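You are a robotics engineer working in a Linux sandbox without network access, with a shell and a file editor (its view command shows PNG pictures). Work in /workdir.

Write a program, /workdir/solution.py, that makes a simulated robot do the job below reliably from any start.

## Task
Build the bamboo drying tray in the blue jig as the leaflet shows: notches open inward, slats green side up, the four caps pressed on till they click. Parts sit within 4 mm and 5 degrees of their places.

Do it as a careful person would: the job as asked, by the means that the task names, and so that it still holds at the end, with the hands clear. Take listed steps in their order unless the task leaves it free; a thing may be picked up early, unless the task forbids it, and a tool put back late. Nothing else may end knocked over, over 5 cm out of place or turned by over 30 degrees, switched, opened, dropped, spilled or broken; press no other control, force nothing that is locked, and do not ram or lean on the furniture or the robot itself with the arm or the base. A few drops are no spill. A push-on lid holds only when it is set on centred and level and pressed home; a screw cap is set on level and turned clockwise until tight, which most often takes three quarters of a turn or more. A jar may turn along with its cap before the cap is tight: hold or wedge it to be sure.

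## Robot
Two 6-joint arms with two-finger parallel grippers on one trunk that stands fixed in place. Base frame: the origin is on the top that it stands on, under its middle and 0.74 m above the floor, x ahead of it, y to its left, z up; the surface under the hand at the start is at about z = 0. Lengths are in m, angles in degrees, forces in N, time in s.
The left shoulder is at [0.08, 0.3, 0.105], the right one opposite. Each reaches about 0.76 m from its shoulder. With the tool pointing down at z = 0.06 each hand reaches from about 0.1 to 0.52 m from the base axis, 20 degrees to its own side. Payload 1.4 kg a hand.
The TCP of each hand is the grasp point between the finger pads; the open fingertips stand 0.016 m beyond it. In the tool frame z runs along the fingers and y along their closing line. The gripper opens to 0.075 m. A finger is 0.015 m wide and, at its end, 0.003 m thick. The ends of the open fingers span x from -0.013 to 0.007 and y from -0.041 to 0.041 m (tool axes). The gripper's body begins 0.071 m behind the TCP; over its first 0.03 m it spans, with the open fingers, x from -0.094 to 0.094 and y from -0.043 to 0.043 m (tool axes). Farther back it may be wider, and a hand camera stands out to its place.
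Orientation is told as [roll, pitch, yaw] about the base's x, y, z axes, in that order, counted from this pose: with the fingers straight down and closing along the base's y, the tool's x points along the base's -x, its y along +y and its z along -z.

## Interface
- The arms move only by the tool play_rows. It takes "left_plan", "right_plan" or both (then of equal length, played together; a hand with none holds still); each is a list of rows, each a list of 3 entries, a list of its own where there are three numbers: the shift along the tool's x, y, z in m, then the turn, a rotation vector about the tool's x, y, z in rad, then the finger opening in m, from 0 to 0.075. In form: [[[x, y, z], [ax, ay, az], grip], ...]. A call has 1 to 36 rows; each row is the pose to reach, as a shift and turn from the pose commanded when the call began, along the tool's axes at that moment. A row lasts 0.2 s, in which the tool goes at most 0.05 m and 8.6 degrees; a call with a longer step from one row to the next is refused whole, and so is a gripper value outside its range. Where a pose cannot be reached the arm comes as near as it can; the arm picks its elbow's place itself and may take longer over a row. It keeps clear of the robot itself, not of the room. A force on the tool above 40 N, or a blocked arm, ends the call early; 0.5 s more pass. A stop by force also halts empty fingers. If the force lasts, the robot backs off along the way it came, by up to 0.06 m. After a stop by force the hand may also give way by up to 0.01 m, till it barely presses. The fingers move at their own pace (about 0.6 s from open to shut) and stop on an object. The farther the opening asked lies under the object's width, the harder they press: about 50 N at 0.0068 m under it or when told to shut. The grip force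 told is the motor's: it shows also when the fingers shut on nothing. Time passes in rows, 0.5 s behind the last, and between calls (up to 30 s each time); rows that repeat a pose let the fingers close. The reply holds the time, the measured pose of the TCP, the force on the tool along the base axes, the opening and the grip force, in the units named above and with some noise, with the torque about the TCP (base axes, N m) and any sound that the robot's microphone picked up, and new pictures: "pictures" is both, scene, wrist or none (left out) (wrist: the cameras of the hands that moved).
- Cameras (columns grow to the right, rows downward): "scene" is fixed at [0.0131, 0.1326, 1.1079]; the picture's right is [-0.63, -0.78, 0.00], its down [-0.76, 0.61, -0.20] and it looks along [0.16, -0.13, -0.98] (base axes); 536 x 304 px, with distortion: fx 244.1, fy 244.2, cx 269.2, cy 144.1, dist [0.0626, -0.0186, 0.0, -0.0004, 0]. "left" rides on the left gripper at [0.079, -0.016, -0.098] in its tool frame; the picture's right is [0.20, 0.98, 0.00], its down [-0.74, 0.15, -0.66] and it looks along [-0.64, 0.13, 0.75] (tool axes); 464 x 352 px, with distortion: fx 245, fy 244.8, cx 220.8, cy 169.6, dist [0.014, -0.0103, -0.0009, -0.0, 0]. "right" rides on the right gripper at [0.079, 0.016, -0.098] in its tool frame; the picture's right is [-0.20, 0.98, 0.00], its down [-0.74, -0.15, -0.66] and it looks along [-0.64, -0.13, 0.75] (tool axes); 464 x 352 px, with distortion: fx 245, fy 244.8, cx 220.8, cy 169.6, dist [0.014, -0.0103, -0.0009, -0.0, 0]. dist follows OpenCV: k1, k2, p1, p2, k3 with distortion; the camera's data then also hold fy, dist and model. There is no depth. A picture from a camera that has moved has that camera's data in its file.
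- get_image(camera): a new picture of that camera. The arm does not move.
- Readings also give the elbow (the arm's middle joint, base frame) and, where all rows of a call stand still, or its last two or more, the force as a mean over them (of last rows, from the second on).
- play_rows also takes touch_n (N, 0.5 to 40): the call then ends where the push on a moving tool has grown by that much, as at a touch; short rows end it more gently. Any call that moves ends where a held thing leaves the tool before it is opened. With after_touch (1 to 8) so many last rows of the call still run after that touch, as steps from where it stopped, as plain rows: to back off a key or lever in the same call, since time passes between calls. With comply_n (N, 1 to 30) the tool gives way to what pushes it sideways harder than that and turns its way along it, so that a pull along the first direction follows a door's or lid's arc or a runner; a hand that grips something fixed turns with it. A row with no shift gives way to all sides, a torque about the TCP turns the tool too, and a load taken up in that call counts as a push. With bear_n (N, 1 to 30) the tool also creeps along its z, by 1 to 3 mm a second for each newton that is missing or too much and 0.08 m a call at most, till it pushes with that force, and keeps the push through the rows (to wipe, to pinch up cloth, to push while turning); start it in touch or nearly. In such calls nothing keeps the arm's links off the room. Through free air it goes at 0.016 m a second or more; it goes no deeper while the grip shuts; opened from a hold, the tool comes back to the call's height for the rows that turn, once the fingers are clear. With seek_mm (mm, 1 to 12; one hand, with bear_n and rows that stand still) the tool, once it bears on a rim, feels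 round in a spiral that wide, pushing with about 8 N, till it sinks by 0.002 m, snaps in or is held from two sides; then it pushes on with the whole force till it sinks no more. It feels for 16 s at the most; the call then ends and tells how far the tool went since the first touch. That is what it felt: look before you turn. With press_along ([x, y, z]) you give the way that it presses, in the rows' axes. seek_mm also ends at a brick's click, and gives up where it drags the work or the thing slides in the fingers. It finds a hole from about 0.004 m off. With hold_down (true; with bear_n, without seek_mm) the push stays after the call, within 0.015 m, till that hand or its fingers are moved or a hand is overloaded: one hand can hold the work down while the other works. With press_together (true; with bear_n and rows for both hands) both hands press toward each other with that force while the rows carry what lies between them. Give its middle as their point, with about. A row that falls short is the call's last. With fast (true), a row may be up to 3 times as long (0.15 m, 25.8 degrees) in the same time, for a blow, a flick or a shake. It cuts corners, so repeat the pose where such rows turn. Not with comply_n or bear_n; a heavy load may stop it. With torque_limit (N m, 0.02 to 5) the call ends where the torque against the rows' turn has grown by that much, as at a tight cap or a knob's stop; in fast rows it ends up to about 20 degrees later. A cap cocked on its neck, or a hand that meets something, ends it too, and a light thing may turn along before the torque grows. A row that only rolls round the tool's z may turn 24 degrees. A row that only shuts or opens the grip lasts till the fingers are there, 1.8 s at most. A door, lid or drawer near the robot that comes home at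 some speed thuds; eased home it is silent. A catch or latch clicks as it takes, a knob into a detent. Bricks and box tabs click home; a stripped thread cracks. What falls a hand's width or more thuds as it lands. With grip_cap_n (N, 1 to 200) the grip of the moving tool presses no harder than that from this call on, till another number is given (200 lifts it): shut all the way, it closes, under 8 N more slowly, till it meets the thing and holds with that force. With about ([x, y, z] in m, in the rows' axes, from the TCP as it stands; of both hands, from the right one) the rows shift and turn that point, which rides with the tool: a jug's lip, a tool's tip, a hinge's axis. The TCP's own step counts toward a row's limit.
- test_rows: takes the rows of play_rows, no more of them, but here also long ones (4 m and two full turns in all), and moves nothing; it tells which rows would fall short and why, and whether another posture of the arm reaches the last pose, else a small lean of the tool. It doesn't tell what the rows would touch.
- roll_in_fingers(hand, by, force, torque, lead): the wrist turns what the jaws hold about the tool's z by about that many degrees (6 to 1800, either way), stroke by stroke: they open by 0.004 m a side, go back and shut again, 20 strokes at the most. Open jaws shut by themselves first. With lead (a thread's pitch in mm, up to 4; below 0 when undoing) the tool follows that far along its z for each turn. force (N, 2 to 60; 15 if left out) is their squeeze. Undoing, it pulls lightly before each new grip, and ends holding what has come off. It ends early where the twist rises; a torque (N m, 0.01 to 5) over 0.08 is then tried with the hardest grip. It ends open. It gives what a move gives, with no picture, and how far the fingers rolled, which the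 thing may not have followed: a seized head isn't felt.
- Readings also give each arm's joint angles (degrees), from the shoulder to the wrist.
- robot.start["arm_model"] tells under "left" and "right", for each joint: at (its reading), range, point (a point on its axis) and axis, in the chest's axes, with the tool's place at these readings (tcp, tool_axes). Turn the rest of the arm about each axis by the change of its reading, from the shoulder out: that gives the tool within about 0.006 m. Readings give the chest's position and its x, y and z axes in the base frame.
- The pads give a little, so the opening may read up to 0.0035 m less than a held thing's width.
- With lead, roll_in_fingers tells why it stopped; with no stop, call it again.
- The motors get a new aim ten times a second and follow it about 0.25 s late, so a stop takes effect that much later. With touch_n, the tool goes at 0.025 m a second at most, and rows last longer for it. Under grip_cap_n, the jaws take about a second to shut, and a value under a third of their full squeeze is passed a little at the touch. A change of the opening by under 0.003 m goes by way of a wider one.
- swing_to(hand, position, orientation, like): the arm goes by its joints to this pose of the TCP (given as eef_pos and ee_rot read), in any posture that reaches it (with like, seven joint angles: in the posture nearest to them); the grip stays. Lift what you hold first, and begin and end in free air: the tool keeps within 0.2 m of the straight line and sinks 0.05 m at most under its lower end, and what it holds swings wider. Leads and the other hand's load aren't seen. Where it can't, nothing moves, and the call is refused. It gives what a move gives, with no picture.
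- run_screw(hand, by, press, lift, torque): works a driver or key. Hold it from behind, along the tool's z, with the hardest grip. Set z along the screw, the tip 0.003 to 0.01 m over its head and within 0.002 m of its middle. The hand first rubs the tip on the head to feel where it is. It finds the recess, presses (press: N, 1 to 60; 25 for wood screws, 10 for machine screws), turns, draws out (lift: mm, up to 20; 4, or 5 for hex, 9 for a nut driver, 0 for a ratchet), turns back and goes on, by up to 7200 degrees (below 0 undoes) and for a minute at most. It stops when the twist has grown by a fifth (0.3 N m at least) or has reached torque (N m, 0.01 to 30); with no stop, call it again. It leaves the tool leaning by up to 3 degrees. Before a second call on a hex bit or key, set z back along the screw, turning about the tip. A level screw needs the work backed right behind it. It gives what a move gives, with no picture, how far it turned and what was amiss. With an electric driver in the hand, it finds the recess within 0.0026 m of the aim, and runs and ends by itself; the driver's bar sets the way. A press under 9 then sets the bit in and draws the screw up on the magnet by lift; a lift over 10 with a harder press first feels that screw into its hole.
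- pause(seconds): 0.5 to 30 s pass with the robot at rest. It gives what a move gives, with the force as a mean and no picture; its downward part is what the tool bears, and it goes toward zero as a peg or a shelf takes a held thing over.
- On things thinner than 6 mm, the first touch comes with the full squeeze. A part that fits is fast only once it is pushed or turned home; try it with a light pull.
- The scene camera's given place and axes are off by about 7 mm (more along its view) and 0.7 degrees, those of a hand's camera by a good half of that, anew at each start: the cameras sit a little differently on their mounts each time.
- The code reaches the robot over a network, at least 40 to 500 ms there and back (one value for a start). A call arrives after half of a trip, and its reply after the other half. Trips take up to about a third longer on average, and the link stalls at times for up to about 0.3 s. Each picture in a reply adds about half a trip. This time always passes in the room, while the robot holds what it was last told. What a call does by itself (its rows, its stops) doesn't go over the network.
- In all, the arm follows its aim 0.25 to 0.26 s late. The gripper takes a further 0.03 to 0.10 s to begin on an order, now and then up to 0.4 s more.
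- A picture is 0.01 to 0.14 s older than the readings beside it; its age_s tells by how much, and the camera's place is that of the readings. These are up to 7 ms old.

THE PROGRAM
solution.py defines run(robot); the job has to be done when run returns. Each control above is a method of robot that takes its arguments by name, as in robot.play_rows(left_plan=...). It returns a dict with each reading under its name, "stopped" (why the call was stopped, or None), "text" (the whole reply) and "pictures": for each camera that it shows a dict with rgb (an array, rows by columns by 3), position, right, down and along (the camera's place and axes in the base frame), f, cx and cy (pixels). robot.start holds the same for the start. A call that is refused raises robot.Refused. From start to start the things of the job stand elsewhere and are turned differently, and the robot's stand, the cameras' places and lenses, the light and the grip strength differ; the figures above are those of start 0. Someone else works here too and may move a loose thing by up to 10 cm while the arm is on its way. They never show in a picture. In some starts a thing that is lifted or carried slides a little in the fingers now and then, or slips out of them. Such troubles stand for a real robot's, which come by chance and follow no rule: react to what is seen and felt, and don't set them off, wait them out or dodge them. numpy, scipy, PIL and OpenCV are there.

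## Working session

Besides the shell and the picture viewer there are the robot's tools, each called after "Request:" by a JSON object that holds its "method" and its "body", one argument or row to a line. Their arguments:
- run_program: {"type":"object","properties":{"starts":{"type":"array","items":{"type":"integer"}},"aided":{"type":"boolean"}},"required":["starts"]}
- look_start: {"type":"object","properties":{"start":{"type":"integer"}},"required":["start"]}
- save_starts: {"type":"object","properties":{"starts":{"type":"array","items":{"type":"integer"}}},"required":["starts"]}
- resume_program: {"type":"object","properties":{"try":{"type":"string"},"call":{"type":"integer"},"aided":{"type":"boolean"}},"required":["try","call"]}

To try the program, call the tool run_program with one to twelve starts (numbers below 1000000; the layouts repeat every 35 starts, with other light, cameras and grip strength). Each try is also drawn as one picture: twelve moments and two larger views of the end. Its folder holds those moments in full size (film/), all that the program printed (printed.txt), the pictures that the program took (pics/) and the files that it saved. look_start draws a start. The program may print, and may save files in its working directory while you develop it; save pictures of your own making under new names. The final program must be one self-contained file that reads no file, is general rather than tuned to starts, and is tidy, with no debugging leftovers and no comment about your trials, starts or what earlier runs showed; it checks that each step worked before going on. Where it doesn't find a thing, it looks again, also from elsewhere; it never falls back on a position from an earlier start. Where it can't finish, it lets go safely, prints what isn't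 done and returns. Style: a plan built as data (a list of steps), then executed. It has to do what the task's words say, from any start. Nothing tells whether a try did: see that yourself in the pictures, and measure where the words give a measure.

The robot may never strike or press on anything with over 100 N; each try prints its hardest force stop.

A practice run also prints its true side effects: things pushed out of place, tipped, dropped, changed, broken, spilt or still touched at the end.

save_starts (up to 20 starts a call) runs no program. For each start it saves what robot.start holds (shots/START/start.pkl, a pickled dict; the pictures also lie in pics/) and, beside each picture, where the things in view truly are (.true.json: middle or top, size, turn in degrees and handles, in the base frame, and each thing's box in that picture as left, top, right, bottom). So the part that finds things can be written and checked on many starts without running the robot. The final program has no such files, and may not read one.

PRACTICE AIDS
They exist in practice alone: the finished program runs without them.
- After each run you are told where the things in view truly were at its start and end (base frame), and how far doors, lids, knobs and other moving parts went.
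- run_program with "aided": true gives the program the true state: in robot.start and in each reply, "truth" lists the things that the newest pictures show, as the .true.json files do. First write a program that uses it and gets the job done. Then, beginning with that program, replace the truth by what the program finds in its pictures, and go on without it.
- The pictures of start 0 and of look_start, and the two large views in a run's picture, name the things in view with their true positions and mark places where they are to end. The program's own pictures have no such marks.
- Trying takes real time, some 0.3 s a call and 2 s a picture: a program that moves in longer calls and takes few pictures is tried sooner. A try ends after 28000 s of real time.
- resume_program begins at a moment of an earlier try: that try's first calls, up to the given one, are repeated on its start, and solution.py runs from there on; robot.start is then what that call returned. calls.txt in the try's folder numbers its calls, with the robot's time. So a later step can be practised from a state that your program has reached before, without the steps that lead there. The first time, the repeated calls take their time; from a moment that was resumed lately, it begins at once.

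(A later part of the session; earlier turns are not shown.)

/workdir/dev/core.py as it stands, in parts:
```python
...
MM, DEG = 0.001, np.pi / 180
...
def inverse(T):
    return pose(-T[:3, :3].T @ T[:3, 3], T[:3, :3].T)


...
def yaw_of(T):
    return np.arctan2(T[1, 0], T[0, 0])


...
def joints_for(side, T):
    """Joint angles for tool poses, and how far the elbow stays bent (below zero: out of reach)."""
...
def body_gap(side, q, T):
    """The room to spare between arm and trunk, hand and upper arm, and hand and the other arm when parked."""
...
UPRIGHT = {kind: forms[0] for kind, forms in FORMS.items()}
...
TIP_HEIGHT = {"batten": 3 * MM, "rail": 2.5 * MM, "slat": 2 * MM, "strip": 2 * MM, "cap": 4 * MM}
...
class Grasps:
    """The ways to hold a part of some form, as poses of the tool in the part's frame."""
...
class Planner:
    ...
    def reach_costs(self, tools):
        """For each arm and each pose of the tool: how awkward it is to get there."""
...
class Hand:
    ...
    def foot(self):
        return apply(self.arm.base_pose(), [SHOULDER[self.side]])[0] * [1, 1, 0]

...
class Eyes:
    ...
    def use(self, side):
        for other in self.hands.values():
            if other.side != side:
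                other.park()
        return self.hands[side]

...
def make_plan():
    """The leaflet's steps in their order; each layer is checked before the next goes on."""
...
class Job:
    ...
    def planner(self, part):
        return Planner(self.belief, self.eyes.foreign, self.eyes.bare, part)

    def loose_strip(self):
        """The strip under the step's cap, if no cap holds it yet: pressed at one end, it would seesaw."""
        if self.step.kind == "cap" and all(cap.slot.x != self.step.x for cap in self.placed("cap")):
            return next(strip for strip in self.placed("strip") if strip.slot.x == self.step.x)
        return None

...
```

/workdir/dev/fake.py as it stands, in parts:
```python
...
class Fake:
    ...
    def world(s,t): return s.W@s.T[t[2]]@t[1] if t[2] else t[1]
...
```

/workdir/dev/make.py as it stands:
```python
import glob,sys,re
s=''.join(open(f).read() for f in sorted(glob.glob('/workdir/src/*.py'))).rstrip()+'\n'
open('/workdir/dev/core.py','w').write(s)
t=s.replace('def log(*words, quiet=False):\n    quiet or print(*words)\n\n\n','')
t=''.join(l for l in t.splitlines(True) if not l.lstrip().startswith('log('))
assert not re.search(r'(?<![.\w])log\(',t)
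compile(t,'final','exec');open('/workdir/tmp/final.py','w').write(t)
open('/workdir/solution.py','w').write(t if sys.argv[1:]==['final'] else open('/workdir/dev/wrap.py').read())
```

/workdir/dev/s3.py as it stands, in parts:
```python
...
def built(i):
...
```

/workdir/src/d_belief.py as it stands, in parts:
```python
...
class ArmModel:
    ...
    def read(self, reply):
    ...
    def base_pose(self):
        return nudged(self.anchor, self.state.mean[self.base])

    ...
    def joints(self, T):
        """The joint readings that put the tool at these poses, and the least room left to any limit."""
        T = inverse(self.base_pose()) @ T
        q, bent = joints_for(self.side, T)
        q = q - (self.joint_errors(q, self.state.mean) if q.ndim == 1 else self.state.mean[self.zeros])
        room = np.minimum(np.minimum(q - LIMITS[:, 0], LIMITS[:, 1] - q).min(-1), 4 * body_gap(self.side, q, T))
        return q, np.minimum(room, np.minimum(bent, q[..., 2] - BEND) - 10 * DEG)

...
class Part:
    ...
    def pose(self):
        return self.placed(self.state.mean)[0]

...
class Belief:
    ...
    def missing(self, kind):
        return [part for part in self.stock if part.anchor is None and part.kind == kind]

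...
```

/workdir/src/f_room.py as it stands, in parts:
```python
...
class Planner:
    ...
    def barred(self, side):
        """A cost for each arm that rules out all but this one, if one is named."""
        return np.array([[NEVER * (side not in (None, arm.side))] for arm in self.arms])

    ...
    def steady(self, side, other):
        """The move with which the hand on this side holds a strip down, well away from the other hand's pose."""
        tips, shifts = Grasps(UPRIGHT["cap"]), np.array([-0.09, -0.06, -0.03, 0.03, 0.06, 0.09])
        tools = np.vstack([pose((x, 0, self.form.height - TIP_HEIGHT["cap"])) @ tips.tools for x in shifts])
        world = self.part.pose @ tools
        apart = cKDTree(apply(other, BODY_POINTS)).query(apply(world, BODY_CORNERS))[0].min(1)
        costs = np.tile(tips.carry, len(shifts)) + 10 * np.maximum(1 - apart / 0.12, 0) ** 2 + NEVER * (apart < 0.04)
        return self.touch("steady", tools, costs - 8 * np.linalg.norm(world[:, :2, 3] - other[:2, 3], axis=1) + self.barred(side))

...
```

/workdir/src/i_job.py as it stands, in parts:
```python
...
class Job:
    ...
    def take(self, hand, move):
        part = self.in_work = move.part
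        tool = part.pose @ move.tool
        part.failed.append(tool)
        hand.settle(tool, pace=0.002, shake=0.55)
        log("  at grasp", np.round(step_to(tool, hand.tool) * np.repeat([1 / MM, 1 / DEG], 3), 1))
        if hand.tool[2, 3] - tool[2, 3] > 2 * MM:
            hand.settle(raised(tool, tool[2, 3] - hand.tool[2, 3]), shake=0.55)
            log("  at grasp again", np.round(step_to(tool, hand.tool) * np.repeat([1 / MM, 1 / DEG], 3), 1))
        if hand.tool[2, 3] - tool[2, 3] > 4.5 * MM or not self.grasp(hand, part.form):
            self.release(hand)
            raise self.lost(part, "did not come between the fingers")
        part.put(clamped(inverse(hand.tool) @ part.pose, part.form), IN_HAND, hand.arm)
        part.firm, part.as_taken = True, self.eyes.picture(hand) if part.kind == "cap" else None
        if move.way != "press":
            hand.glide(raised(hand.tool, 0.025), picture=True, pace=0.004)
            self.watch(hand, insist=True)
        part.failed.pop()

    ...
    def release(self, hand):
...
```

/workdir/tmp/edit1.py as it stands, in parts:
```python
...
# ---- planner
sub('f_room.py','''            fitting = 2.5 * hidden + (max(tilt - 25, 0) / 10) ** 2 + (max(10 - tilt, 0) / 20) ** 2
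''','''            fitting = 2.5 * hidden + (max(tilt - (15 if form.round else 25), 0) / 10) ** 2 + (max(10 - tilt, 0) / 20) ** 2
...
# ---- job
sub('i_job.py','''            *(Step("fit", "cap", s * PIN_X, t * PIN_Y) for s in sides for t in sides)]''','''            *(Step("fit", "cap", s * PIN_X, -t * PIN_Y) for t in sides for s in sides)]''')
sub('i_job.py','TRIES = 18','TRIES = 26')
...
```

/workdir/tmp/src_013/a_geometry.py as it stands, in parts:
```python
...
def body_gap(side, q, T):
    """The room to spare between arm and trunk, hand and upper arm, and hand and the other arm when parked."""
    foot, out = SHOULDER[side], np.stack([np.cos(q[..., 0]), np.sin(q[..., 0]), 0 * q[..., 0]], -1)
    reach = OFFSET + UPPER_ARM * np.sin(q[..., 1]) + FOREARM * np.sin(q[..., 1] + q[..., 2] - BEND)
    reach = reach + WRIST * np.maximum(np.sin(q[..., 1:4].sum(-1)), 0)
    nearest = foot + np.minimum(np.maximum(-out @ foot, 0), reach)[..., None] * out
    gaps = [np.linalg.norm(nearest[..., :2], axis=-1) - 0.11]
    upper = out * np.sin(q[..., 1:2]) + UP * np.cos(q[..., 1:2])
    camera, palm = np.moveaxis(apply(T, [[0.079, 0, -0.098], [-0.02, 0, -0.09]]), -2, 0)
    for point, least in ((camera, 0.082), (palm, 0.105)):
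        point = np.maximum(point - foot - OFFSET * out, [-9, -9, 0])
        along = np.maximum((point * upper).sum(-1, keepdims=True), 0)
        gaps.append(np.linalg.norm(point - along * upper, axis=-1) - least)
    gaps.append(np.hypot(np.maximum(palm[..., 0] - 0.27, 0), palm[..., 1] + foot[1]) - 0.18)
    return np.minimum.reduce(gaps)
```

```bash
cd /workdir; cat src/b_shapes.py src/c_picture.py; cat dev/s3.py
```

```text
# ---------------------------------------------------------------- shapes

TABLE, BLUE, BROWN, WOOD, GREEN, PITH, HOLE, HAND = range(8)
# Colours as (log brightness, red against green, yellow against blue).
PAINT = np.array([[0, 0, 0], [0.2, -0.41, -0.58], [-0.08, 0.14, 0.17], [0.47, -0.02, 0.18], [0.39, -0.21, 0.36],
                  [0.5, -0.01, 0.12], [-0.9, 0.08, 0.25], [-0.55, -0.16, -0.25]]) + [4.55, 0.22, 0.34]
COLOUR_SPREAD, GLARE = np.array([0.3, 0.045, 0.08]), np.array([0.2, -0.08, -0.14])
PIN_X, PIN_Y, PITCH = 0.072, 0.132, 0.027
JIG_TOP, BATTEN_TOP, NOTCH_FLOOR, PIN_TOP = 0.012, 0.014, 0.010, 0.055
SIZE = {"jig": (0.204, 0.31, 0.012), "batten": (0.18, 0.024, 0.014), "rail": (0.29, 0.022, 0.018),
        "strip": (0.29, 0.022, 0.009), "slat": (0.156, 0.013, 0.010), "cap": (0.018, 0.018, 0.019)}
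COUNT = {"jig": 1, "batten": 2, "rail": 2, "slat": 9, "strip": 2, "cap": 4}
# The ways a part can lie, upright first: its roll and pitch, the paint on top, and in how many turns it looks alike.
LIES = {"jig": [(0, 0, BLUE, 2)],
        "batten": [(0, 0, BROWN, 2), (90, 0, BROWN, 1)],
        "rail": [(0, 0, WOOD, 1), (90, 0, WOOD, 1), (-90, 0, WOOD, 1), (180, 0, WOOD, 1)],
        "slat": [(0, 0, GREEN, 2), (90, 0, WOOD, 1), (180, 0, WOOD, 2)],
        "strip": [(0, 0, BROWN, 2), (90, 0, BROWN, 2)],
        "cap": [(0, 0, WOOD, 18), (0, 90, WOOD, 1), (180, 0, WOOD, 18)]}


class Solid:
    """The convex hull of some points, in one colour."""

    def __init__(self, points, paint):
        points = np.asarray(points, float)
        hull = ConvexHull(points)
        _, first, face = np.unique(hull.equations.round(6), axis=0, return_index=True, return_inverse=True)
        face = face.ravel()
        self.paint, self.corners, self.planes = paint, points[hull.vertices], hull.equations[first]
        self.bounds = np.vstack([self.planes, np.c_[np.eye(3), -points.max(0)], np.c_[-np.eye(3), points.min(0)]])
        self.edges = [(*points[np.delete(hull.simplices[i], k)], *self.planes[[face[i], face[j]], :3])
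                      for (i, k), j in np.ndenumerate(hull.neighbors) if j > i and face[i] != face[j]]


class Shape:
    """Solids, with samples along their edges: point, step to the next, and the normals of both faces."""

    def __init__(self, solids):
        self.solids, rows = solids, []
        for a, b, n1, n2 in (edge for solid in solids for edge in solid.edges):
            length = np.linalg.norm(b - a)
            count = int(max(length / (1.5 * MM), length > 0.4 * MM))
            rows += [np.r_[a + (b - a) * (i + 0.5) / count, (b - a) / count, n1, n2] for i in range(count)]
        self.samples = np.array(rows)
        low, high = solids[0].corners.min(0) + [MM, MM, 0], solids[0].corners.max(0) - [MM, MM, 0]
        self.inside = np.random.default_rng(0).uniform([*low[:2], high[2]], high, (400, 3))


def box(x, y, z, paint, chamfer=0.0):
    x, y = sorted(x), sorted(y)
    levels = (z[0], 0), (z[1] - chamfer, 0), (z[1], chamfer)
    return Solid([(u, v, h) for h, cut in levels for u in (x[0] + cut, x[1] - cut) for v in y], paint)


def bar(half_length, half_width, bottom, top, paint):
    return box((-half_length, half_length), (-half_width, half_width), (bottom, top), paint)


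def tapered(levels, paint):
    """Levels: half length, half width and height."""
    return Solid([(u * x, v * y, z) for x, y, z in levels for u in (-1, 1) for v in (-1, 1)], paint)


def lathe(x, profile, paint):
    angles = np.arange(20) * np.pi / 10
    return Solid([(x + r * np.cos(a), r * np.sin(a), z) for r, z in profile for a in angles], paint)


def part_solids():
    """Each part about the middle of its underside, lying along x; a rail's notches open toward +y."""
    def holes(top):
        return [lathe(x, [(0.0039, -2e-5), (0.0039, top + 2e-5)], HOLE) for x in (-PIN_Y, PIN_Y)]

    teeth = [box((max((k - 5) * PITCH + 0.0071, -0.123), min((k - 4) * PITCH - 0.0071, 0.123)), (-0.007, 0.011),
                 (0.0102, 0.0183), WOOD, chamfer=0.0018) for k in range(10)]
    wall = box((-0.123, 0.123), (-0.011, -0.007), (0.0102, 0.0183), WOOD)
    pins = [lathe(x, [(0.003, BATTEN_TOP), (0.003, 0.052), (0.0022, PIN_TOP)], WOOD) for x in (-PIN_X, PIN_X)]
    pockets = []
    for s, y in product((-1, 1), (-PIN_Y, PIN_Y)):
        pockets.append(box((s * 0.0921, s * 0.0997), (y - 0.0204, y + 0.0204), (JIG_TOP, 0.0182), BLUE))
        pockets += [box((s * 0.0605, s * 0.0921), (y + t * 0.0128, y + t * 0.0204), (JIG_TOP, 0.0182), BLUE)
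                    for t in (-1, 1)]
    return {"jig": [bar(0.1017, 0.1548, 0, JIG_TOP, BLUE)] + pockets,
            "batten": [bar(0.0897, 0.0118, 0, BATTEN_TOP, BROWN)] + pins,
            "rail": [bar(0.1449, 0.011, 0, 0.0102, WOOD), wall] + teeth + holes(0.0102),
            "strip": [bar(0.1448, 0.0109, 0, 0.0092, BROWN)] + holes(0.0092),
            "slat": [tapered([(0.0781, 0.0062, 0), (0.0781, 0.0065, 0.0088)], PITH),
                     tapered([(0.0781, 0.0065, 0.0088), (0.0765, 0.003, 0.0099)], GREEN)],
            "cap": [lathe(0, [(0.0089, 0), (0.0089, 0.015), (0.0083, 0.017), (0.007, 0.0187)], WOOD),
                    lathe(0, [(0.0033, -2e-5), (0.0033, MM)], HOLE)]}


def block(size):
    """The corners of a block that stands on the origin."""
    return np.array(list(product((-0.5, 0.5), (-0.5, 0.5), (0, 1)))) * size


class Form:
    """A kind of part lying on one of its faces, about the middle of that face and along x."""

    def __init__(self, kind, solids, roll, pitch, paint, likes):
        axes = turn(np.array([roll, pitch, 0]) * DEG)
        corners = block(SIZE[kind]) @ axes.T
        self.kind, self.paint, self.tipped, self.round = kind, paint, bool(roll or pitch), likes > 2
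        self.size = self.length, self.width, self.height = np.ptp(corners, axis=0)
        self.upright = pose(self.size * [-0.5, -0.5, 0] - corners.min(0), axes)
        self.shape = Shape([Solid(apply(self.upright, solid.corners), solid.paint) for solid in solids])
        self.likes = np.array([flat(0, 0, 2 * np.pi * k / likes) for k in range(likes)])
        self.ends = np.array([[-0.5, 0, 0], [0.5, 0, 0]]) * self.length * (not self.round)

    def corners(self, extra=0.0):
        return block(self.size + [2 * extra, 2 * extra, 0])

    def underside(self, more_length=0.0, more_width=0.0):
        halves = self.length / 2 + more_length, self.width / 2 + more_width
        return np.array(list(product(*(np.linspace(-a, a, int(a / 0.006) + 2) for a in halves), [0])))

    def lying(self, size):
        """The doubt about such a part that lies flat, its ends uncertain by about this much."""
        yaw = size / min(self.length, 0.12) * (not self.round)
        return spread(size, size, 0.05 * MM, 0.02 * DEG, 0.02 * DEG, yaw)

    def doubt_at(self, T, size):
        """The doubt about a part that was found here: off the table it may lie askew."""
        along = T[:3, 0]
        askew = block_diag(spread(0, 0, size / 2), (size / 0.05) ** 2 * np.outer(along, along)
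                           + spread(size, size, 0) / max(self.length, 0.05) ** 2)
        return self.lying(size) + askew * (T[2, 3] > MM)


# A finger's sections in the tool frame: z, its span in x, its inner and outer face from the jaw.
FINGER = np.array([[14.9, -5.7, 6.5, -0.3, 2.4], [-12, -29.4, 7, 0.6, 6.9],
                   [-53.2, -66.9, 5.1, 3.4, 25.8], [-63, -80, 5.1, 3.4, 24.5]]) * MM


def finger_shape(sign, has_plate):
    solids = [Solid([(x, sign * y, s[0]) for s in FINGER[k:k + 2] for x in s[1:3] for y in s[3:]], HAND)
              for k in range(3)]
    if has_plate:
        return Shape(solids + [box((-0.02, 0.005), (-sign * 0.0342, sign * 0.0255), (-0.085, -0.0623), HAND)])
    return Shape(solids + [box((-0.09, 0), (sign * 0.002, sign * 0.0255), (-0.085, -0.0625), HAND)])


FORMS = {kind: [Form(kind, solids, *way) for way in LIES[kind]] for kind, solids in part_solids().items()}
UPRIGHT = {kind: forms[0] for kind, forms in FORMS.items()}
FINGERS = {"left": (finger_shape(1, True), finger_shape(-1, False)),
           "right": (finger_shape(1, False), finger_shape(-1, True))}
PALM = Shape([box((-0.07, 0.002), (-0.042, 0.042), (-0.15, -0.069), HAND)])


# ---------------------------------------------------------------- pictures

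def colours(rgb):
    return np.log(rgb + 6.0) @ np.array([[0.3, 0.5, 0.2], [1, -1, 0], [0.5, 0.5, -1]]).T


def shaded(paint, facing):
    """The colour of a face, given its normal's z."""
    return PAINT[paint] - (0.72 * (1 - np.abs(facing)) * (paint < HOLE))[..., None] * [1, 0, 0]


def unlike(seen, expected, glare=0.0):
    """How far colours are from the expected ones, against their usual spread, if so much glare may wash them out."""
    off, way = (seen - expected) / COLOUR_SPREAD, GLARE / COLOUR_SPREAD
    return np.linalg.norm(off - np.clip(off @ way / (way @ way), 0, glare)[..., None] * way, axis=-1)


class Picture:
    """A picture with its lens and the place of its camera."""

    def __init__(self, data):
        self.image = cv2.GaussianBlur(np.asarray(data["rgb"], np.float32), (0, 0), 0.5)
        self.size = np.array(self.image.shape[1::-1])
        self.focal = np.array([data["f"], data.get("fy", data["f"])])
        self.centre = np.array([data["cx"], data["cy"]])
        self.lens = np.array(data.get("dist", np.zeros(5)), float)
        u, _, v = np.linalg.svd(np.array([data["right"], data["down"], data["along"]], float).T)
        self.pose = pose(data["position"], u @ v)
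        self.tint, self.bodies = np.zeros(3), []

    def distort(self, x):
        k1, k2, p1, p2, k3 = self.lens
        a, b = x[..., :1], x[..., 1:]
        r2 = np.minimum(a * a + b * b, 2.5)
        skew = np.concatenate([2 * p1 * a * b + p2 * (r2 + 2 * a * a), p1 * (r2 + 2 * b * b) + 2 * p2 * a * b], -1)
        return x * (1 + r2 * (k1 + r2 * (k2 + r2 * k3))) + skew

    def local(self, points):
        return (points - self.pose[:3, 3]) @ self.pose[:3, :3]

    def pixels(self, local):
        return self.distort(local[..., :2] / np.maximum(local[..., 2:], 1e-3)) * self.focal + self.centre

    def rays(self, pixels):
        x = seen = (pixels - self.centre) / self.focal
        for _ in range(5):
            x = x + seen - self.distort(x)
        return np.concatenate([x, np.ones_like(x[..., :1])], -1)

    def sample(self, pixels):
        return cv2.remap(self.image, pixels.astype(np.float32), None, cv2.INTER_LINEAR, borderMode=cv2.BORDER_REPLICATE)

    def cast(self, bodies, rays):
        """What each ray meets: the inverse of its depth, its paint, its normal's z and the body's number."""
        to_camera, axes = inverse(self.pose), self.pose[:3, :3]
        near = np.maximum(-(rays @ axes[2]) / self.pose[2, 3], 0)
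        paint, facing, who = np.full(len(rays), TABLE), np.ones(len(rays)), np.full(len(rays), -1)
        x, y = rays[:, 0].copy(), rays[:, 1].copy()
        for number, (shape, T) in enumerate(bodies):
            M = to_camera @ T
            for solid in shape.solids:
                corners = apply(M, solid.corners)
                if corners[:, 2].max() < 0.01:
                    continue
                i = np.arange(len(rays))
                if corners[:, 2].min() > 0.01:
                    outline = corners[:, :2] / corners[:, 2:]
                    low, high = outline.min(0), outline.max(0)
                    i = i[(x > low[0]) & (x < high[0]) & (y > low[1]) & (y < high[1])]
                normals = solid.planes[:, :3] @ M[:3, :3].T
                reach = normals @ M[:3, 3] - solid.planes[:, 3]
                front = reach < 0
                if not len(i) or not front.any():
                    continue
                crossing = rays[i] @ (normals / reach[:, None]).T
                entry = crossing[:, front].min(1)
                hit = (entry > crossing[:, ~front].max(1)) & (entry > near[i] - 1e-9)
                i = i[hit]
                near[i], paint[i], who[i] = entry[hit], solid.paint, number
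                facing[i] = (normals[front] @ axes[2])[crossing[hit][:, front].argmin(1)]
        return near, paint, facing, who

    def balance(self, bodies):
        """Estimates the colour cast from what ought to be in view."""
        pixels = np.mgrid[6:self.size[0]:12, 6:self.size[1]:12].reshape(2, -1).T.astype(float)
        near, paint, _, _ = self.cast(bodies, self.rays(pixels))
        off = colours(self.sample(pixels[None])[0]) - PAINT[paint]
        usable = (paint != HAND) & (near > np.median(near[paint != HAND]) * 0.7)
        for width in (0.35, 0.2, 0.12):
            close = usable & (np.abs(off - self.tint)[:, 1:].max(1) < width)
            if close.sum() > 15:
                self.tint = np.median(off[close], 0)

    def shows(self, number):
        """Where this body would change the picture's colour: the share that does have its colour."""
        bodies, (shape, T) = self.bodies, self.bodies[number]
        pixels = self.pixels(self.local(apply(T, shape.inside)))
        pixels = pixels[((pixels > 0) & (pixels < self.size - 1)).all(1)]
        if not len(pixels):
            return 0.0
        rays, seen = self.rays(pixels), colours(self.sample(pixels[None])[0]) - self.tint
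        new, old = (shaded(*self.cast(some, rays)[1:3]) for some in (bodies, bodies[:number] + bodies[number + 1:]))
        off_new, off_old = unlike(seen, new, 1.0), unlike(seen, old)
        telling = (unlike(new, old) > 2) | (off_new > 4)
        return ((off_new < np.minimum(off_old, 4))[telling].sum() + 4) / (telling.sum() + 8)

    def offset(self, number, form):
        """How far along its length this body has to go to cover just the stretch that shows its colour."""
        shape, T = self.bodies[number]
        count = round(form.length / MM)
        line = np.c_[(np.arange(count + 200) - count / 2 - 99.5) * MM, np.tile([0, shape.inside[0, 2]], (count + 200, 1))]
        local = self.local(apply(T, np.vstack([line + [0, y, 0] for y in (-2.5 * MM, 0, 2.5 * MM)])))
        pixels, depth = self.pixels(local), np.maximum(local[:, 2], MM)
        near, paint, facing, _ = self.cast(self.bodies[:number] + self.bodies[number + 1:], local / depth[:, None])
        visible = (depth > 0.03) & (near * depth < 1) & ((pixels > 0) & (pixels < self.size - 1)).all(1)
        seen = colours(self.sample(pixels[None])[0]) - self.tint
        telling = np.clip(unlike(seen, shaded(paint, facing)) - unlike(seen, PAINT[form.paint], 1.0), -2, 2) * visible
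        shifts = np.arange(-100, 101)
        return shifts[(np.convolve(telling.reshape(3, -1).mean(0), np.ones(count), "valid") - 0.3 * np.abs(shifts)).argmax()] * MM

    def moved_since(self, earlier, pixel):
        """Whether what an earlier picture showed round this pixel has shifted."""
        def detail(picture, size):
            light = colours(picture.image)[..., 0].astype(np.float32)
            return cv2.getRectSubPix(light - cv2.GaussianBlur(light, (0, 0), 4), size, pixel)

        match = cv2.matchTemplate(detail(self, (31, 57)), detail(earlier, (19, 29)), cv2.TM_CCOEFF_NORMED)
        log("   patch", round(float(match.max()), 2), round(float(match[12:17, 4:9].max()), 2), np.unravel_index(match.argmax(), match.shape))
        return match.max() > match[12:17, 4:9].max() + 0.1


class Edges:
    """Samples of the edges that some bodies ought to show, and the like edges that the picture has nearby."""

    def __init__(self, picture, bodies, wanted):
        self.picture = picture
        rows = np.vstack([self.outline(number, *bodies[number]) for number in wanted])
        body, local, normal = rows[:, 0].astype(int), rows[:, 4:7], rows[:, 9:]
        rays, aside = local / local[:, 2:], np.c_[normal / picture.focal, np.zeros(len(rows))]
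        probes = picture.cast(bodies, np.vstack([rays + s * aside for s in (-0.25, 0.25, -1.6, 1.6)]))
        near, paint, facing, who = (a.reshape(4, -1) for a in probes)
        depth = 1 / np.maximum(near, 1e-3)
        expected = shaded(paint, facing) - (depth > local[:, 2] * 1.02 + 3 * MM)[..., None] * [0.2, 0, 0]
        contrast, flank_a, flank_b = np.linalg.norm((expected[[1, 2, 3]] - expected[[0, 0, 1]]) * [1, 3, 3], axis=2)
        own = (who[:2] == body).any(0) & (np.abs(depth[:2].min(0) - local[:, 2]) < 0.4 * MM + 0.012 * local[:, 2])
        finger = np.array([shape.solids[0].paint == HAND for shape, _ in bodies])[body]
        keep = own & (contrast > 0.17) & (flank_a + flank_b < 0.35 * contrast) & (local[:, 2] < 0.5)
        keep &= np.where(finger, rows[:, 3] > -0.0628, (paint != HAND).all(0))
        self.body, self.point, self.pixel, self.normal = body[keep], rows[keep, 1:4], rows[keep, 7:9], normal[keep]
        self.paint, self.expected = paint[:2, keep], expected[:2, keep]
        self.place = self.quality = None

    def outline(self, number, shape, T):
        picture, samples = self.picture, shape.samples
        M = inverse(picture.pose) @ T
        local, to_eye = apply(M, samples[:, :3]), inverse(M)[:3, 3] - samples[:, :3]
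        front1, front2 = (samples[:, 6:9] * to_eye).sum(1) > 0, (samples[:, 9:] * to_eye).sum(1) > 0
        sharp = (samples[:, 6:9] * samples[:, 9:]).sum(1) < 0.8
        pixel = picture.pixels(local)
        i = np.flatnonzero(((front1 != front2) | (front1 & front2 & sharp)) & (local[:, 2] > 0.03)
                           & (pixel > 3).all(1) & (pixel < picture.size - 4).all(1))
        along = picture.pixels(local[i] + samples[i, 3:6] @ M[:3, :3].T) - pixel[i]
        length = np.linalg.norm(along, axis=1) + 1e-9
        spaced = np.diff(np.floor(np.cumsum(np.minimum(length / 2.5, 1))), prepend=0) > 0
        i, along = i[spaced], along[spaced] / length[spaced, None]
        return np.c_[np.full(len(i), number), samples[i, :3], local[i], pixel[i], -along[:, 1], along[:, 0]]

    def search(self, reach):
        """Finds the best few edges across each sample, judged by the colours on their two sides."""
        offsets = np.arange(-reach - 3, reach + 3.01, 0.5)
        line = self.pixel[:, None] + offsets[:, None] * self.normal[:, None]
        along = (self.normal[:, ::-1] * [1, -1])[:, None]
        rgb = sum(self.picture.sample(line + a * along) for a in (-1, 0, 1)) / 3
        slope = rgb[:, 7:-5] - rgb[:, 5:-7]
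        grey = slope.mean(2, keepdims=True)
        strength = np.sqrt(grey[..., 0] ** 2 + 3 * ((slope - grey) ** 2).sum(2))
        sides = colours((rgb[:, 1:-11] + rgb[:, 3:-9]) / 2), colours((rgb[:, 9:-3] + rgb[:, 11:-1]) / 2)
        dim = [1 + 1200 * np.exp(-2 * side[..., 0]) for side in sides]
        wanted, found = (self.expected[1] - self.expected[0])[:, None], sides[1] - sides[0]
        lack = np.abs(wanted[..., 0]) - found[..., 0] * np.sign(wanted[..., 0])
        cost = (lack / np.where(lack > 0, 0.5, 1.5)) ** 2 + ((found - wanted)[..., 1:] ** 2).sum(2) / (
            (0.05 + 0.3 * np.linalg.norm(wanted[..., 1:], axis=2)) * np.maximum(*dim)) ** 2
        cost += 6 * ((self.paint[0] == self.paint[1])[:, None] & (found[..., 0] * wanted[..., 0] < 0))
        finger = (self.paint == HAND).any(0)
        cost[finger] = (np.minimum(found[..., 0] * np.sign(wanted[..., 0]) - 0.3, 0)[finger] / 0.3) ** 2
        for side, expected, paint, slack in zip(sides, self.expected, self.paint, dim):
            off = (((side - self.picture.tint - expected[:, None])[..., 1:] / [0.09, 0.16]) ** 2).sum(2) / slack ** 2
            cost += np.minimum(off, np.select([paint == TABLE, paint == HOLE], [3 * ~finger, 2], 9)[:, None])
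        peak = np.pad((strength[:, 1:-1] > strength[:, :-2]) & (strength[:, 1:-1] >= strength[:, 2:]), ((0, 0), (1, 1)))
        relative = strength / (rgb[:, 6:-6].mean(2) + 15)
        quality = peak * np.exp(-cost / 4) * relative ** 2 / (relative ** 2 + 0.06 ** 2)
        i, j = np.arange(len(quality))[:, None], np.argsort(-quality, axis=1)[:, :5].clip(1, quality.shape[1] - 2)
        a, b, c = strength[i, j - 1], strength[i, j], strength[i, j + 1]
        self.place = offsets[6:-6][j] + np.clip(0.25 * (a - c) / np.minimum(a - 2 * b + c, -1e-6), -0.5, 0.5)
        self.quality = quality[i, j]

    def measure(self, bodies):
        """How far each sample has moved across its edge (pixels), and how that changes with its body's twist."""
        T = np.array([T for _, T in bodies])[self.body]
        world = apply(T, self.point[:, None])[:, 0]
        local, scale = self.picture.local(world), self.normal * self.picture.focal
        gain = np.c_[scale, -(scale * local[:, :2]).sum(1) / local[:, 2]] / local[:, 2:] @ self.picture.pose[:3, :3].T
        return ((self.picture.pixels(local) - self.pixel) * self.normal).sum(1), np.c_[gain, np.cross(world, gain)]

    def match(self, moved, blur):
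        """The way to the matching edge, and how likely it is that there is one."""
        gap = self.place - moved[:, None]
        weight = self.quality * np.exp(-0.5 * (gap / blur[:, None]) ** 2)
        total = weight.sum(1)
        return (weight * gap).sum(1) / (total + 1e-12), total / (total + 0.04)


"""steady + tipping feasibility on true layouts"""
import os;os.environ['OPENBLAS_NUM_THREADS']='1'
import sys,pickle,time,core
from core import *
core.log=lambda *a,**k:None
def built(i):
    W,tb,bare,fo=pickle.load(open(f'/workdir/tmp/lay{i}.pkl','rb'))
    class R: start=pickle.load(open(f'../shots/{i}/start.pkl','rb'))
    J=Job(R)
    for a in J.belief.arms.values(): a.anchor=W
    J.eyes.bare[:]=bare;J.eyes.foreign[:]=fo
    for k,T in tb:
        if k!='cap': cover(J.eyes.bare,apply(T,UPRIGHT[k].corners(.014)),1)
    for st in make_plan():
        if st.action=='fit' and st.kind!='cap':
            p=J.belief.missing(st.kind)[0];T=J.goals(st)[0];p.put(T,p.form.lying(MM));p.slot=st
    return J,W,tb
if __name__=='__main__':
  rng=np.random.default_rng(0)
  for i in map(int,sys.argv[2:]):
    J,W,tb=built(i);out=[];cap=J.belief.missing('cap')[0]
    if sys.argv[1]=='steady':
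      for st in make_plan()[-4:-2]:
        J.step=st;cap.put(flat(.05,-.22,0),cap.form.lying(MM));m=J.planner(cap).move_to(J.goals(),'right');tool=m.target@m.tool
        s=J.loose_strip();h=J.planner(s).steady('left',tool);H=s.pose@h.tool
        out.append('%s %.1f t%.0f | hold %.1f y%.3f t%.0f q%s'%(m.way,m.cost,np.degrees(np.arccos(-tool[2,2])),h.cost,H[1,3],np.degrees(np.arccos(-H[2,2])),np.degrees(J.hands['left'].arm.joints(H)[0]).round().astype(int)))
    else:
      J.step=make_plan()[-1]
      while len(out)<6:
        T=flat(*rng.uniform([-.2,-.35,-np.pi],[.35,.3,np.pi]))
        if (np.abs(T[:2,3])<[.115,.168]).all() or not J.eyes.in_play(T[:3,3]): continue
        f=1 if len(out)<5 else 2;cap.put(T,cap.form.lying(MM),form=FORMS['cap'][f]);ws=[]
        for _ in range(4):
            m=J.choose([cap]);ws.append('%s%.0f'%(m.way[0]+m.side[0],m.cost))
            if m.way!='lay' or m.cost>=NEVER: break
            cap.put(m.target,cap.form.lying(MM))
        out.append('%s %s'%((inverse(W)@T)[:2,3].round(2),'>'.join(ws)))
    print(i,inverse(W)[:2,3].round(2),' || '.join(out),flush=True)
```

```bash
cd /workdir/dev; cat > s4.py <<'EOF'
from s3 import *
for i in map(int,sys.argv[1:]):
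    J,W,tb=built(i);cap=J.belief.missing('cap')[0]
    st=make_plan()[-3];J.step=st
    s=J.loose_strip();P=J.planner(s);tips=Grasps(UPRIGHT['cap'])
    arm=J.hands['left'].arm
    print(i,inverse(W)[:2,3].round(3),round(yaw_of(inverse(W))/DEG),'strip x axis',s.pose[:3,0].round(2))
    for x in (-0.11,-0.09,0.09,0.11):
        tools=s.pose@pose((x,0,s.form.height-TIP_HEIGHT['cap']))@tips.tools
        q,room=arm.joints(tools)
        k=np.argsort(-room)[:3]
        B=inverse(arm.base_pose())@tools
        for j in k:
            qq,el=joints_for('left',B[j])
            print('  ',x,B[j,:3,3].round(3),'room',round(room[j]/DEG,1),'q',(qq/DEG).round(),'elbow',round(float(el)/DEG),'gap',round(float(body_gap('left',qq,B[j])),3),'tilt',round(np.degrees(np.arccos(-tools[j,2,2]))),'cost',P.reach_costs(tools[j:j+1])[:,0].round(1))
EOF
python3 s4.py 3 11 10 8; sed -n 1,80p ../src/d_belief.py
```

```text
3 [ 0.35  -0.298] 0 strip x axis [ 0. -1.  0.]
   -0.11 [ 0.278 -0.181  0.074] room 0.1 q [-60.  27.  97.   6. -24.  19.] elbow 84 gap 0.0 tilt 54 cost [2000. 2000.]
   -0.11 [ 0.28  -0.181  0.074] room -0.3 q [-56.  34.  84.  24. -41.  39.] elbow 70 gap -0.001 tilt 54 cost [2000. 2000.]
   -0.11 [ 0.278 -0.181  0.069] room -0.9 q [-60.  28.  94.  11. -23.  20.] elbow 80 gap -0.004 tilt 51 cost [2000. 2000.]
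   -0.09 [ 0.278 -0.201  0.074] room -4.5 q [-61.  30.  92.   8. -23.  18.] elbow 78 gap -0.02 tilt 54 cost [2000. 2000.]
   -0.09 [ 0.28  -0.201  0.074] room -4.8 q [-57.  38.  78.  25. -40.  38.] elbow 64 gap -0.021 tilt 54 cost [2000. 2000.]
   -0.09 [ 0.278 -0.201  0.069] room -5.4 q [-61.  32.  88.  13. -22.  19.] elbow 75 gap -0.024 tilt 51 cost [2000. 2000.]
   0.09 [ 0.274 -0.383  0.074] room -33.0 q [-77.  75.  14.  41.  21. -16.] elbow -20 gap -0.144 tilt 54 cost [2.e+03 3.e-01]
   0.09 [ 0.274 -0.383  0.069] room -34.6 q [-76.  74.  14.  44.  20. -17.] elbow -25 gap -0.141 tilt 51 cost [2.e+03 3.e-01]
   0.09 [ 0.276 -0.382  0.069] room -34.9 q [-73.  74.  14.  41.   2.  -2.] elbow -19 gap -0.152 tilt 51 cost [2.e+03 1.e-01]
   0.11 [ 0.276 -0.401  0.074] room -32.5 q [-73.  75.  14.  37.   3.  -2.] elbow -22 gap -0.136 tilt 54 cost [2.e+03 4.e-01]
   0.11 [ 0.278 -0.401  0.074] room -36.1 q [-70.  75.  14.  39. -16.  12.] elbow -26 gap -0.139 tilt 54 cost [2.e+03 7.e-01]
   0.11 [ 0.276 -0.402  0.069] room -37.6 q [-73.  75.  14.  40.   3.  -2.] elbow -28 gap -0.132 tilt 51 cost [2.e+03 1.e-01]
11 [ 0.344 -0.286] 0 strip x axis [ 0. -1.  0.]
   -0.11 [ 0.272 -0.169  0.074] room 2.8 q [-60.  24. 101.   5. -24.  19.] elbow 88 gap 0.012 tilt 54 cost [1.3e+00 2.0e+03]
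   -0.11 [ 0.274 -0.169  0.074] room 2.2 q [-56.  31.  88.  22. -41.  39.] elbow 74 gap 0.01 tilt 54 cost [1.5e+00 2.0e+03]
   -0.11 [ 0.272 -0.169  0.069] room 1.8 q [-60.  25.  98.  10. -23.  20.] elbow 84 gap 0.008 tilt 51 cost [2000. 2000.]
   -0.09 [ 0.272 -0.189  0.074] room -1.8 q [-61.  27.  96.   6. -23.  18.] elbow 82 gap -0.008 tilt 54 cost [2000. 2000.]
   -0.09 [ 0.274 -0.189  0.074] room -2.3 q [-57.  34.  83.  23. -40.  38.] elbow 69 gap -0.01 tilt 54 cost [2000. 2000.]
   -0.09 [ 0.272 -0.189  0.069] room -2.7 q [-61.  29.  93.  11. -22.  19.] elbow 79 gap -0.012 tilt 51 cost [2000. 2000.]
   0.09 [ 0.274 -0.369  0.074] room -35.0 q [-66.  74.  14.  47. -34.  30.] elbow -25 gap -0.152 tilt 54 cost [2000. 2000.]
   0.09 [ 0.268 -0.371  0.069] room -35.1 q [-76.  74.  14.  44.  20. -17.] elbow -19 gap -0.153 tilt 51 cost [2.e+03 4.e-01]
   0.09 [ 0.268 -0.371  0.074] room -35.8 q [-77.  74.  14.  41.  21. -17.] elbow -14 gap -0.156 tilt 54 cost [2.e+03 5.e-01]
   0.11 [ 0.268 -0.391  0.074] room -32.9 q [-77.  75.  14.  41.  22. -17.] elbow -23 gap -0.136 tilt 54 cost [2.e+03 5.e-01]
   0.11 [ 0.27  -0.39   0.069] room -33.0 q [-74.  75.  14.  41.   3.  -2.] elbow -21 gap -0.144 tilt 51 cost [2.e+03 1.e-01]
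   0.11 [ 0.27  -0.389  0.074] room -33.9 q [-74.  75.  14.  38.   3.  -2.] elbow -16 gap -0.148 tilt 54 cost [2.e+03 4.e-01]
10 [ 0.34  -0.206] 0 strip x axis [ 0. -1.  0.]
   -0.11 [ 0.268 -0.089  0.074] room 21.1 q [-53.  10. 119.   3. -29.  24.] elbow 105 gap 0.092 tilt 54 cost [   0. 2000.]
   -0.11 [ 0.27  -0.089  0.074] room 20.3 q [-49.  18. 106.  22. -45.  46.] elbow 92 gap 0.089 tilt 54 cost [   0. 2000.]
   -0.11 [ 0.268 -0.089  0.069] room 20.2 q [-54.  12. 116.   7. -27.  24.] elbow 103 gap 0.088 tilt 51 cost [   0. 2000.]
   -0.09 [ 0.268 -0.109  0.074] room 16.5 q [-55.  13. 115.   3. -27.  22.] elbow 101 gap 0.072 tilt 54 cost [   0. 2000.]
   -0.09 [ 0.27  -0.109  0.074] room 15.8 q [-51.  21. 102.  21. -44.  44.] elbow 89 gap 0.069 tilt 54 cost [   0. 2000.]
   -0.09 [ 0.268 -0.109  0.069] room 15.6 q [-56.  15. 112.   7. -26.  23.] elbow 99 gap 0.068 tilt 51 cost [   0. 2000.]
   0.09 [ 0.268 -0.289  0.074] room -24.7 q [-67.  48.  63.  18. -19.  14.] elbow 49 gap -0.108 tilt 54 cost [2000. 2000.]
   0.09 [ 0.27  -0.289  0.074] room -24.9 q [-63.  58.  42.  37. -36.  32.] elbow 28 gap -0.109 tilt 54 cost [2000. 2000.]
   0.09 [ 0.268 -0.289  0.069] room -25.7 q [-67.  50.  57.  24. -18.  15.] elbow 44 gap -0.112 tilt 51 cost [2000. 2000.]
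   0.11 [ 0.27  -0.309  0.074] room -29.2 q [-64.  72.  14.  50. -36.  31.] elbow 0 gap -0.128 tilt 54 cost [2000. 2000.]
   0.11 [ 0.268 -0.309  0.074] room -29.3 q [-67.  53.  53.  22. -18.  14.] elbow 39 gap -0.128 tilt 54 cost [2000. 2000.]
   0.11 [ 0.27  -0.31   0.069] room -30.1 q [-65.  72.  14.  53. -34.  33.] elbow -4 gap -0.132 tilt 51 cost [2000. 2000.]
8 [ 0.328 -0.198] 0 strip x axis [ 0. -1.  0.]
   -0.11 [ 0.256 -0.081  0.074] room 22.9 q [-54.   7. 122.   2. -28.  23.] elbow 109 gap 0.1 tilt 54 cost [   0. 2000.]
   -0.11 [ 0.258 -0.081  0.074] room 22.0 q [-50.  15. 110.  20. -45.  46.] elbow 96 gap 0.096 tilt 54 cost [   0. 2000.]
   -0.11 [ 0.256 -0.081  0.069] room 22.0 q [-55.   9. 120.   6. -26.  24.] elbow 106 gap 0.096 tilt 51 cost [   0. 2000.]
   -0.09 [ 0.256 -0.101  0.074] room 18.3 q [-56.  11. 119.   2. -27.  22.] elbow 105 gap 0.08 tilt 54 cost [   0. 2000.]
   -0.09 [ 0.258 -0.101  0.074] room 17.4 q [-52.  18. 106.  20. -43.  43.] elbow 93 gap 0.076 tilt 54 cost [   0. 2000.]
   -0.09 [ 0.256 -0.101  0.069] room 17.4 q [-57.  12. 116.   6. -25.  22.] elbow 102 gap 0.076 tilt 51 cost [   0. 2000.]
   0.09 [ 0.256 -0.281  0.074] room -22.9 q [-67.  44.  69.  15. -18.  14.] elbow 55 gap -0.1 tilt 54 cost [2000. 2000.]
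   0.09 [ 0.258 -0.281  0.074] room -23.7 q [-64.  53.  52.  32. -36.  31.] elbow 38 gap -0.103 tilt 54 cost [2000. 2000.]
   0.09 [ 0.256 -0.281  0.069] room -23.8 q [-68.  47.  64.  21. -17.  14.] elbow 50 gap -0.104 tilt 51 cost [2000. 2000.]
   0.11 [ 0.256 -0.301  0.074] room -27.5 q [-68.  49.  60.  19. -17.  13.] elbow 46 gap -0.12 tilt 54 cost [2000. 2000.]
   0.11 [ 0.258 -0.301  0.074] room -28.3 q [-65.  60.  38.  38. -35.  31.] elbow 24 gap -0.123 tilt 54 cost [2000. 2000.]
   0.11 [ 0.256 -0.301  0.069] room -28.4 q [-69.  52.  54.  25. -16.  14.] elbow 40 gap -0.124 tilt 51 cost [2000. 2000.]
# ---------------------------------------------------------------- what is known: arms and parts in one filter

def tool_reading(reply, side):
    axes = Rotation.from_euler("xyz", reply[side + "_ee_rot"], degrees=True).as_matrix() @ TOOL_DOWN
    return pose(reply[side + "_eef_pos"], axes)


class Filter:
    def __init__(self):
        self.mean, self.cov = np.zeros(0), np.zeros((0, 0))

    def add(self, cov, mean=0.0):
        at = np.arange(len(cov)) + len(self.mean)
        self.mean, self.cov = np.r_[self.mean, np.zeros(len(cov)) + mean], block_diag(self.cov, cov)
        return at

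    def loosen(self, at, cov):
        self.cov[np.ix_(at, at)] += cov

    def reset(self, at, cov):
        self.mean[at] = self.cov[at] = self.cov[:, at] = 0
        self.loosen(at, cov)


class ArmModel:
    """Where an arm's tool and camera truly are, given its readings."""
    PLAY = 0.11 * DEG

    def __init__(self, state, start, side, base):
        self.state, self.side, self.anchor = state, side, base
        self.reply, self.opening = start, start[side + "_gripper_width"]
        self.q = joints_for(side, tool_reading(start, side))[0]
        self.mount = inverse(tool_reading(start, side)) @ Picture(start["pictures"][side]).pose
        # The joints' zero errors are largely made up for in the usual posture.
        T, points, axes = forward(side, np.array([0, 25, 77, 78, 0, 0]) * DEG)
        tied = np.eye(12)
        tied[:3, 6:] = -base[:3, :3] @ np.cross(axes, T[:3, 3] - points).T
        doubt = spread(np.array([15, 15, 4]) * MM, np.array([0.5, 0.7, 1.5, 0.6, 0.8, 0.8, 2.7, 2.7, 2.2]) * DEG)
        self.base, self.zeros = np.split(state.add(tied @ doubt @ tied.T), 2)
        self.sag = state.add(spread(np.array([0, 1, 1, 2, 2, 0]) * DEG), np.array([0, 1, 1, 3.5, 1.5, 0]) * DEG)
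        self.play = state.add(spread([self.PLAY] * 6))
        self.seat = state.add(spread([4 * MM] * 3, [0.45 * DEG] * 3))

    def read(self, reply):
        self.reply, self.opening = reply, reply[self.side + "_gripper_width"]
        q = joints_for(self.side, tool_reading(reply, self.side))[0]
        travel, self.q, state = np.abs(q - self.q), q, self.state
        kept = np.exp(-travel / (1.5 * DEG))
        state.mean[self.play] *= kept
        state.cov[self.play] *= kept[:, None]
        state.cov[:, self.play] *= kept
        state.loosen(self.play, np.diag(self.PLAY ** 2 * (1 - kept ** 2)))
        state.loosen(self.zeros, np.diag((0.03 * DEG) ** 2 * travel))

    def levers(self, q):
        T, points, axes = forward(self.side, q)
        return -np.cross(axes, apply(T, [[0.035, 0, -0.11]]) - points)[:, 2]

    def joint_errors(self, q, x):
        return x[self.zeros] + x[self.play] + x[self.sag] * self.levers(q)

    def base_pose(self):
        return nudged(self.anchor, self.state.mean[self.base])

    def tool(self, x=None):
        """The tool's pose, and its twist for a change of each entry of the state."""
        x = self.state.mean if x is None else x
        base = nudged(self.anchor, x[self.base])
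        T, points, axes = forward(self.side, self.q + self.joint_errors(self.q, x))
        axes = axes @ base[:3, :3].T
        screws, change = np.c_[np.cross(apply(base, points), axes), axes].T, np.zeros((6, len(x)))
        change[:, self.base], change[:, self.sag] = twists(base[:3, 3]), screws * self.levers(self.q)
        change[:, self.zeros] = change[:, self.play] = screws
        return base @ T, change

    def camera(self, x):
        tool, change = self.tool(x)
        T = tool @ nudged(self.mount, x[self.seat])
        change[:, self.seat] = twists(T[:3, 3], tool[:3, :3])
        return T, change
```

```bash
cd /workdir; cat > tmp/sub.py <<'EOF'
def sub(fn,a,b):
    p='/workdir/src/'+fn;s=open(p).read()
    assert s.count(a)==1,(fn,s.count(a),a)
    open(p,'w').write(s.replace(a,b))
EOF
cat > tmp/e2.py <<'EOF'
from sub import sub
sub('a_geometry.py','''    for point, least in ((camera, 0.082), (palm, 0.105)):
        point =''','''    for point, least, berth in ((camera, 0.082, 0.095), (palm, 0.105, 0.145)):
        gaps.append(np.hypot(np.maximum(point[..., 0] - 0.27, 0), point[..., 1] + foot[1]) - berth)
        point =''')
sub('a_geometry.py','''    gaps.append(np.hypot(np.maximum(palm[..., 0] - 0.27, 0), palm[..., 1] + foot[1]) - 0.18)
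''','')
sub('f_room.py','''costs - 8 * np.linalg.norm(world[:, :2, 3] - other[:2, 3], axis=1) + self.barred(side))''','''costs + 8 * (0.3 - np.linalg.norm(world[:, :2, 3] - other[:2, 3], axis=1)) + self.barred(side))''')
sub('i_job.py','''        self.release(hand)
        if not hand.clicked:
            self.unclicked''','''        self.release(hand)
        self.eyes.use(hand.side)
        if not hand.clicked:
            self.unclicked''')
EOF
cd tmp; python3 e2.py; cd ..; python3 dev/make.py; cd dev; (python3 s3.py steady 3 11 10 0 31 > ../tmp/o1.txt 2>&1 &) ; time python3 fake.py 3 > ../tmp/f0.txt 2>&1; cat ../tmp/o1.txt; tail -30 ../tmp/f0.txt
```

```text
3 [ 0.35 -0.3 ] fit 0.0 t10 | hold 1.0 y0.096 t47 q[-52  50  53  30 -13  13] || fit 0.1 t10 | hold 2.3 y0.097 t54 q[-61  30  92   8 -23  18]
11 [ 0.34 -0.29] fit 0.0 t10 | hold 0.9 y0.095 t42 q[-52  52  48  39 -12  14] || fit 0.1 t10 | hold 1.7 y0.097 t54 q[-61  27  96   6 -23  18]
10 [ 0.34 -0.21] fit 0.0 t10 | hold 0.6 y0.094 t28 q[-48  49  47  57 -10  20] || fit 0.4 t10 | hold 0.7 y0.091 t20 q[-65  36  68  59  11 -33]
0 [ 0.23 -0.11] fit 0.0 t10 | hold 0.6 y0.090 t20 q[-54  24  86  61  18 -63] || fit 2.0 t10 | hold 0.6 y0.094 t28 q[-70  -1 119  35  -9  18]
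31 [ 0.32 -0.22] fit 0.1 t10 | hold 0.6 y0.094 t28 q[-50  48  49  55  -9  18] || fit 0.5 t10 | hold 0.6 y0.094 t28 q[-65  27  85  40  -2   4]
326 22 80 |    patch 0.99 0.99 (np.int64(14), np.int64(6))
326 22 80 |     try 0.88 offset 0 shows 0.97
326 22 80 |    look 0.95 [0.88] took 0 27
326 22 80 |    in hand [-0.  -0.  -0.1 -0.   0.   0. ]
327 22 80 |    patch 1.0 1.0 (np.int64(14), np.int64(6))
327 22 80 |     try 0.87 offset 0 shows 0.98
327 22 80 |    look 0.91 [0.87] took 0 26
327 22 80 |    in hand [-0.  0.  0. -0.  0.  0.]
327 22 80 |   steady None
328 22 80 |    settle [-0.  0. -0.  0.  0.  0.] [ 0.1  0.  -0. ]
328 22 80 |    patch 1.0 1.0 (np.int64(14), np.int64(6))
328 22 80 |     try 0.84 offset 0 shows 0.97
328 22 80 |    look 0.91 [0.84] took 0 27
328 22 80 |    in hand [ 0.  0. -0.  0.  0. -0.]
328 22 80 |   miss [[-0.1, -0.0, 0.0], [-0.1, -0.0, 0.0]]
329 22 80 |    settle [ 0.  0. -0.  0.  0.  0.] [ 0.1  0.  -0. ]
329 22 80 |    patch 1.0 1.0 (np.int64(14), np.int64(6))
329 22 81 |     try 0.89 offset 0 shows 0.98
329 22 81 |    look 0.91 [0.89] took 0 27
329 22 81 |    in hand [-0.  0.  0. -0.  0.  0.]
329 22 81 |   down 0.5 [[0.0, 0.0, 0.4], [0.0, 0.0, 0.4]]
330 22 81 |    settle [ 0.  0. -0.  0.  0. -0.] [0. 0. 0.]
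330 22 81 |    patch 1.0 1.0 (np.int64(14), np.int64(6))
330 22 81 |     try 0.89 offset 0 shows 0.98
330 22 81 |    look 0.91 [0.89] took 0 27
330 22 81 |    in hand [ 0. -0. -0.  0.  0. -0.]
331 22 81 |    STOP False  
332 22 81 |   bear 7 [ 0. -0.  3.] lean [0. 0.] [-72.9 131.3  77.9] True
334 22 81 |    settle [ 0.  0. -0.  0. -0. -0.] [0.1 0.  0. ]
calls 335 pics 221 simtime 1363.9999999999989 cpu 80.7509138584137
real	1m22.109s
user	1m21.096s
sys	0m2.520s
```

```bash
cd /workdir; cat dev/harness.py; cat solution.py; ls dev/cfg.json; cp -r src tmp/src_017; df -h /workdir | tail -1; du -sh runs
```

```text
"""dev harness: logs to log.txt, records calls, checkpoints before each step, resumes from them"""
import kin,core,shutil,pickle,glob,time,os,traceback,json
import numpy as np
def save(job,R,fn,core=core):
    ids={id(f):(k,i) for k,fs in core.FORMS.items() for i,f in enumerate(fs)};ids[id(R)]='R'
    shots,job.jig_shots=job.jig_shots,[]
    class P(pickle.Pickler):
        def persistent_id(s,o): return ids.get(id(o))
    P(open(fn,'wb')).dump(job);job.jig_shots=shots
def restore(R,fn,core=core):
    class U(pickle.Unpickler):
        def persistent_load(s,i): return R if i=='R' else core.FORMS[i[0]][i[1]]
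    return U(open(fn,'rb')).load()
class Rec(kin.Rec):
    t=0;t0=time.time();limit=4600
    def __getattr__(s,name):
        g=kin.Rec.__getattr__(s,name)
        def h(**k):
            if time.time()-s.t0>s.limit: raise Exception('real time limit')
            if s.f.tell()>30e6: s.f=open(f'log{s.n:04d}.pkl','wb')
            r=g(**k);s.t=r.get('time_s',s.t);return r
        return h
def run(robot):
    cfg=json.load(open('/workdir/dev/cfg.json')) if os.path.exists('/workdir/dev/cfg.json') else {}
    shutil.copy('/workdir/dev/core.py','core_used.py');R=Rec(robot);R.limit=cfg.get('limit',4600);f=open('log.txt','w');t0=time.time()
    def log(*w,quiet=False): quiet or print(f'{R.n:4d} {R.t:6.0f} {time.time()-t0:5.0f}|',*w,file=f,flush=True)
    def both(*w): log('PRINT',*w);print(*w)
    core.log=log;core.print=both;co=core.Job.carry_out
    def carry_out(job,step):
        k=core.make_plan().index(step)
        if k in cfg.get('skip',[]): return True
        if k>=cfg.get('until',99): return False
        save(job,R,f'ckpt_{k:02d}_call{R.n}_t{R.t:.1f}.pkl');log('STEP',k,step);return co(job,step)
    core.Job.carry_out=carry_out
    try:
        job=None
        if R.start['time_s']>0:
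            fn=glob.glob('/workdir/runs/'+cfg['ckpt'])[0];b=os.path.basename(fn).split('_')
            R.n=int(b[2][4:]);R.t=R.start['time_s'];job=restore(R,fn);log('resumed',fn)
        if cfg.get('hook'): __import__(cfg['hook']).install(core,R,cfg)
        if job: job.run(core.make_plan()[int(b[1]):])
        else: core.run(R)
    except Exception: log(traceback.format_exc());print(traceback.format_exc()[-200:])
    log('END');print('END calls',R.n,'sim',R.t,'real',round(time.time()-t0),'cpu',round(time.process_time()))
import os;os.environ['OPENBLAS_NUM_THREADS']='1'
import sys; sys.path.insert(0,'/workdir/dev')
import harness
def run(robot): harness.run(robot)
/dev/vda        252G  3.3G   78G   5% /
1.7G	runs
ls: cannot access 'dev/cfg.json': No such file or directory
```

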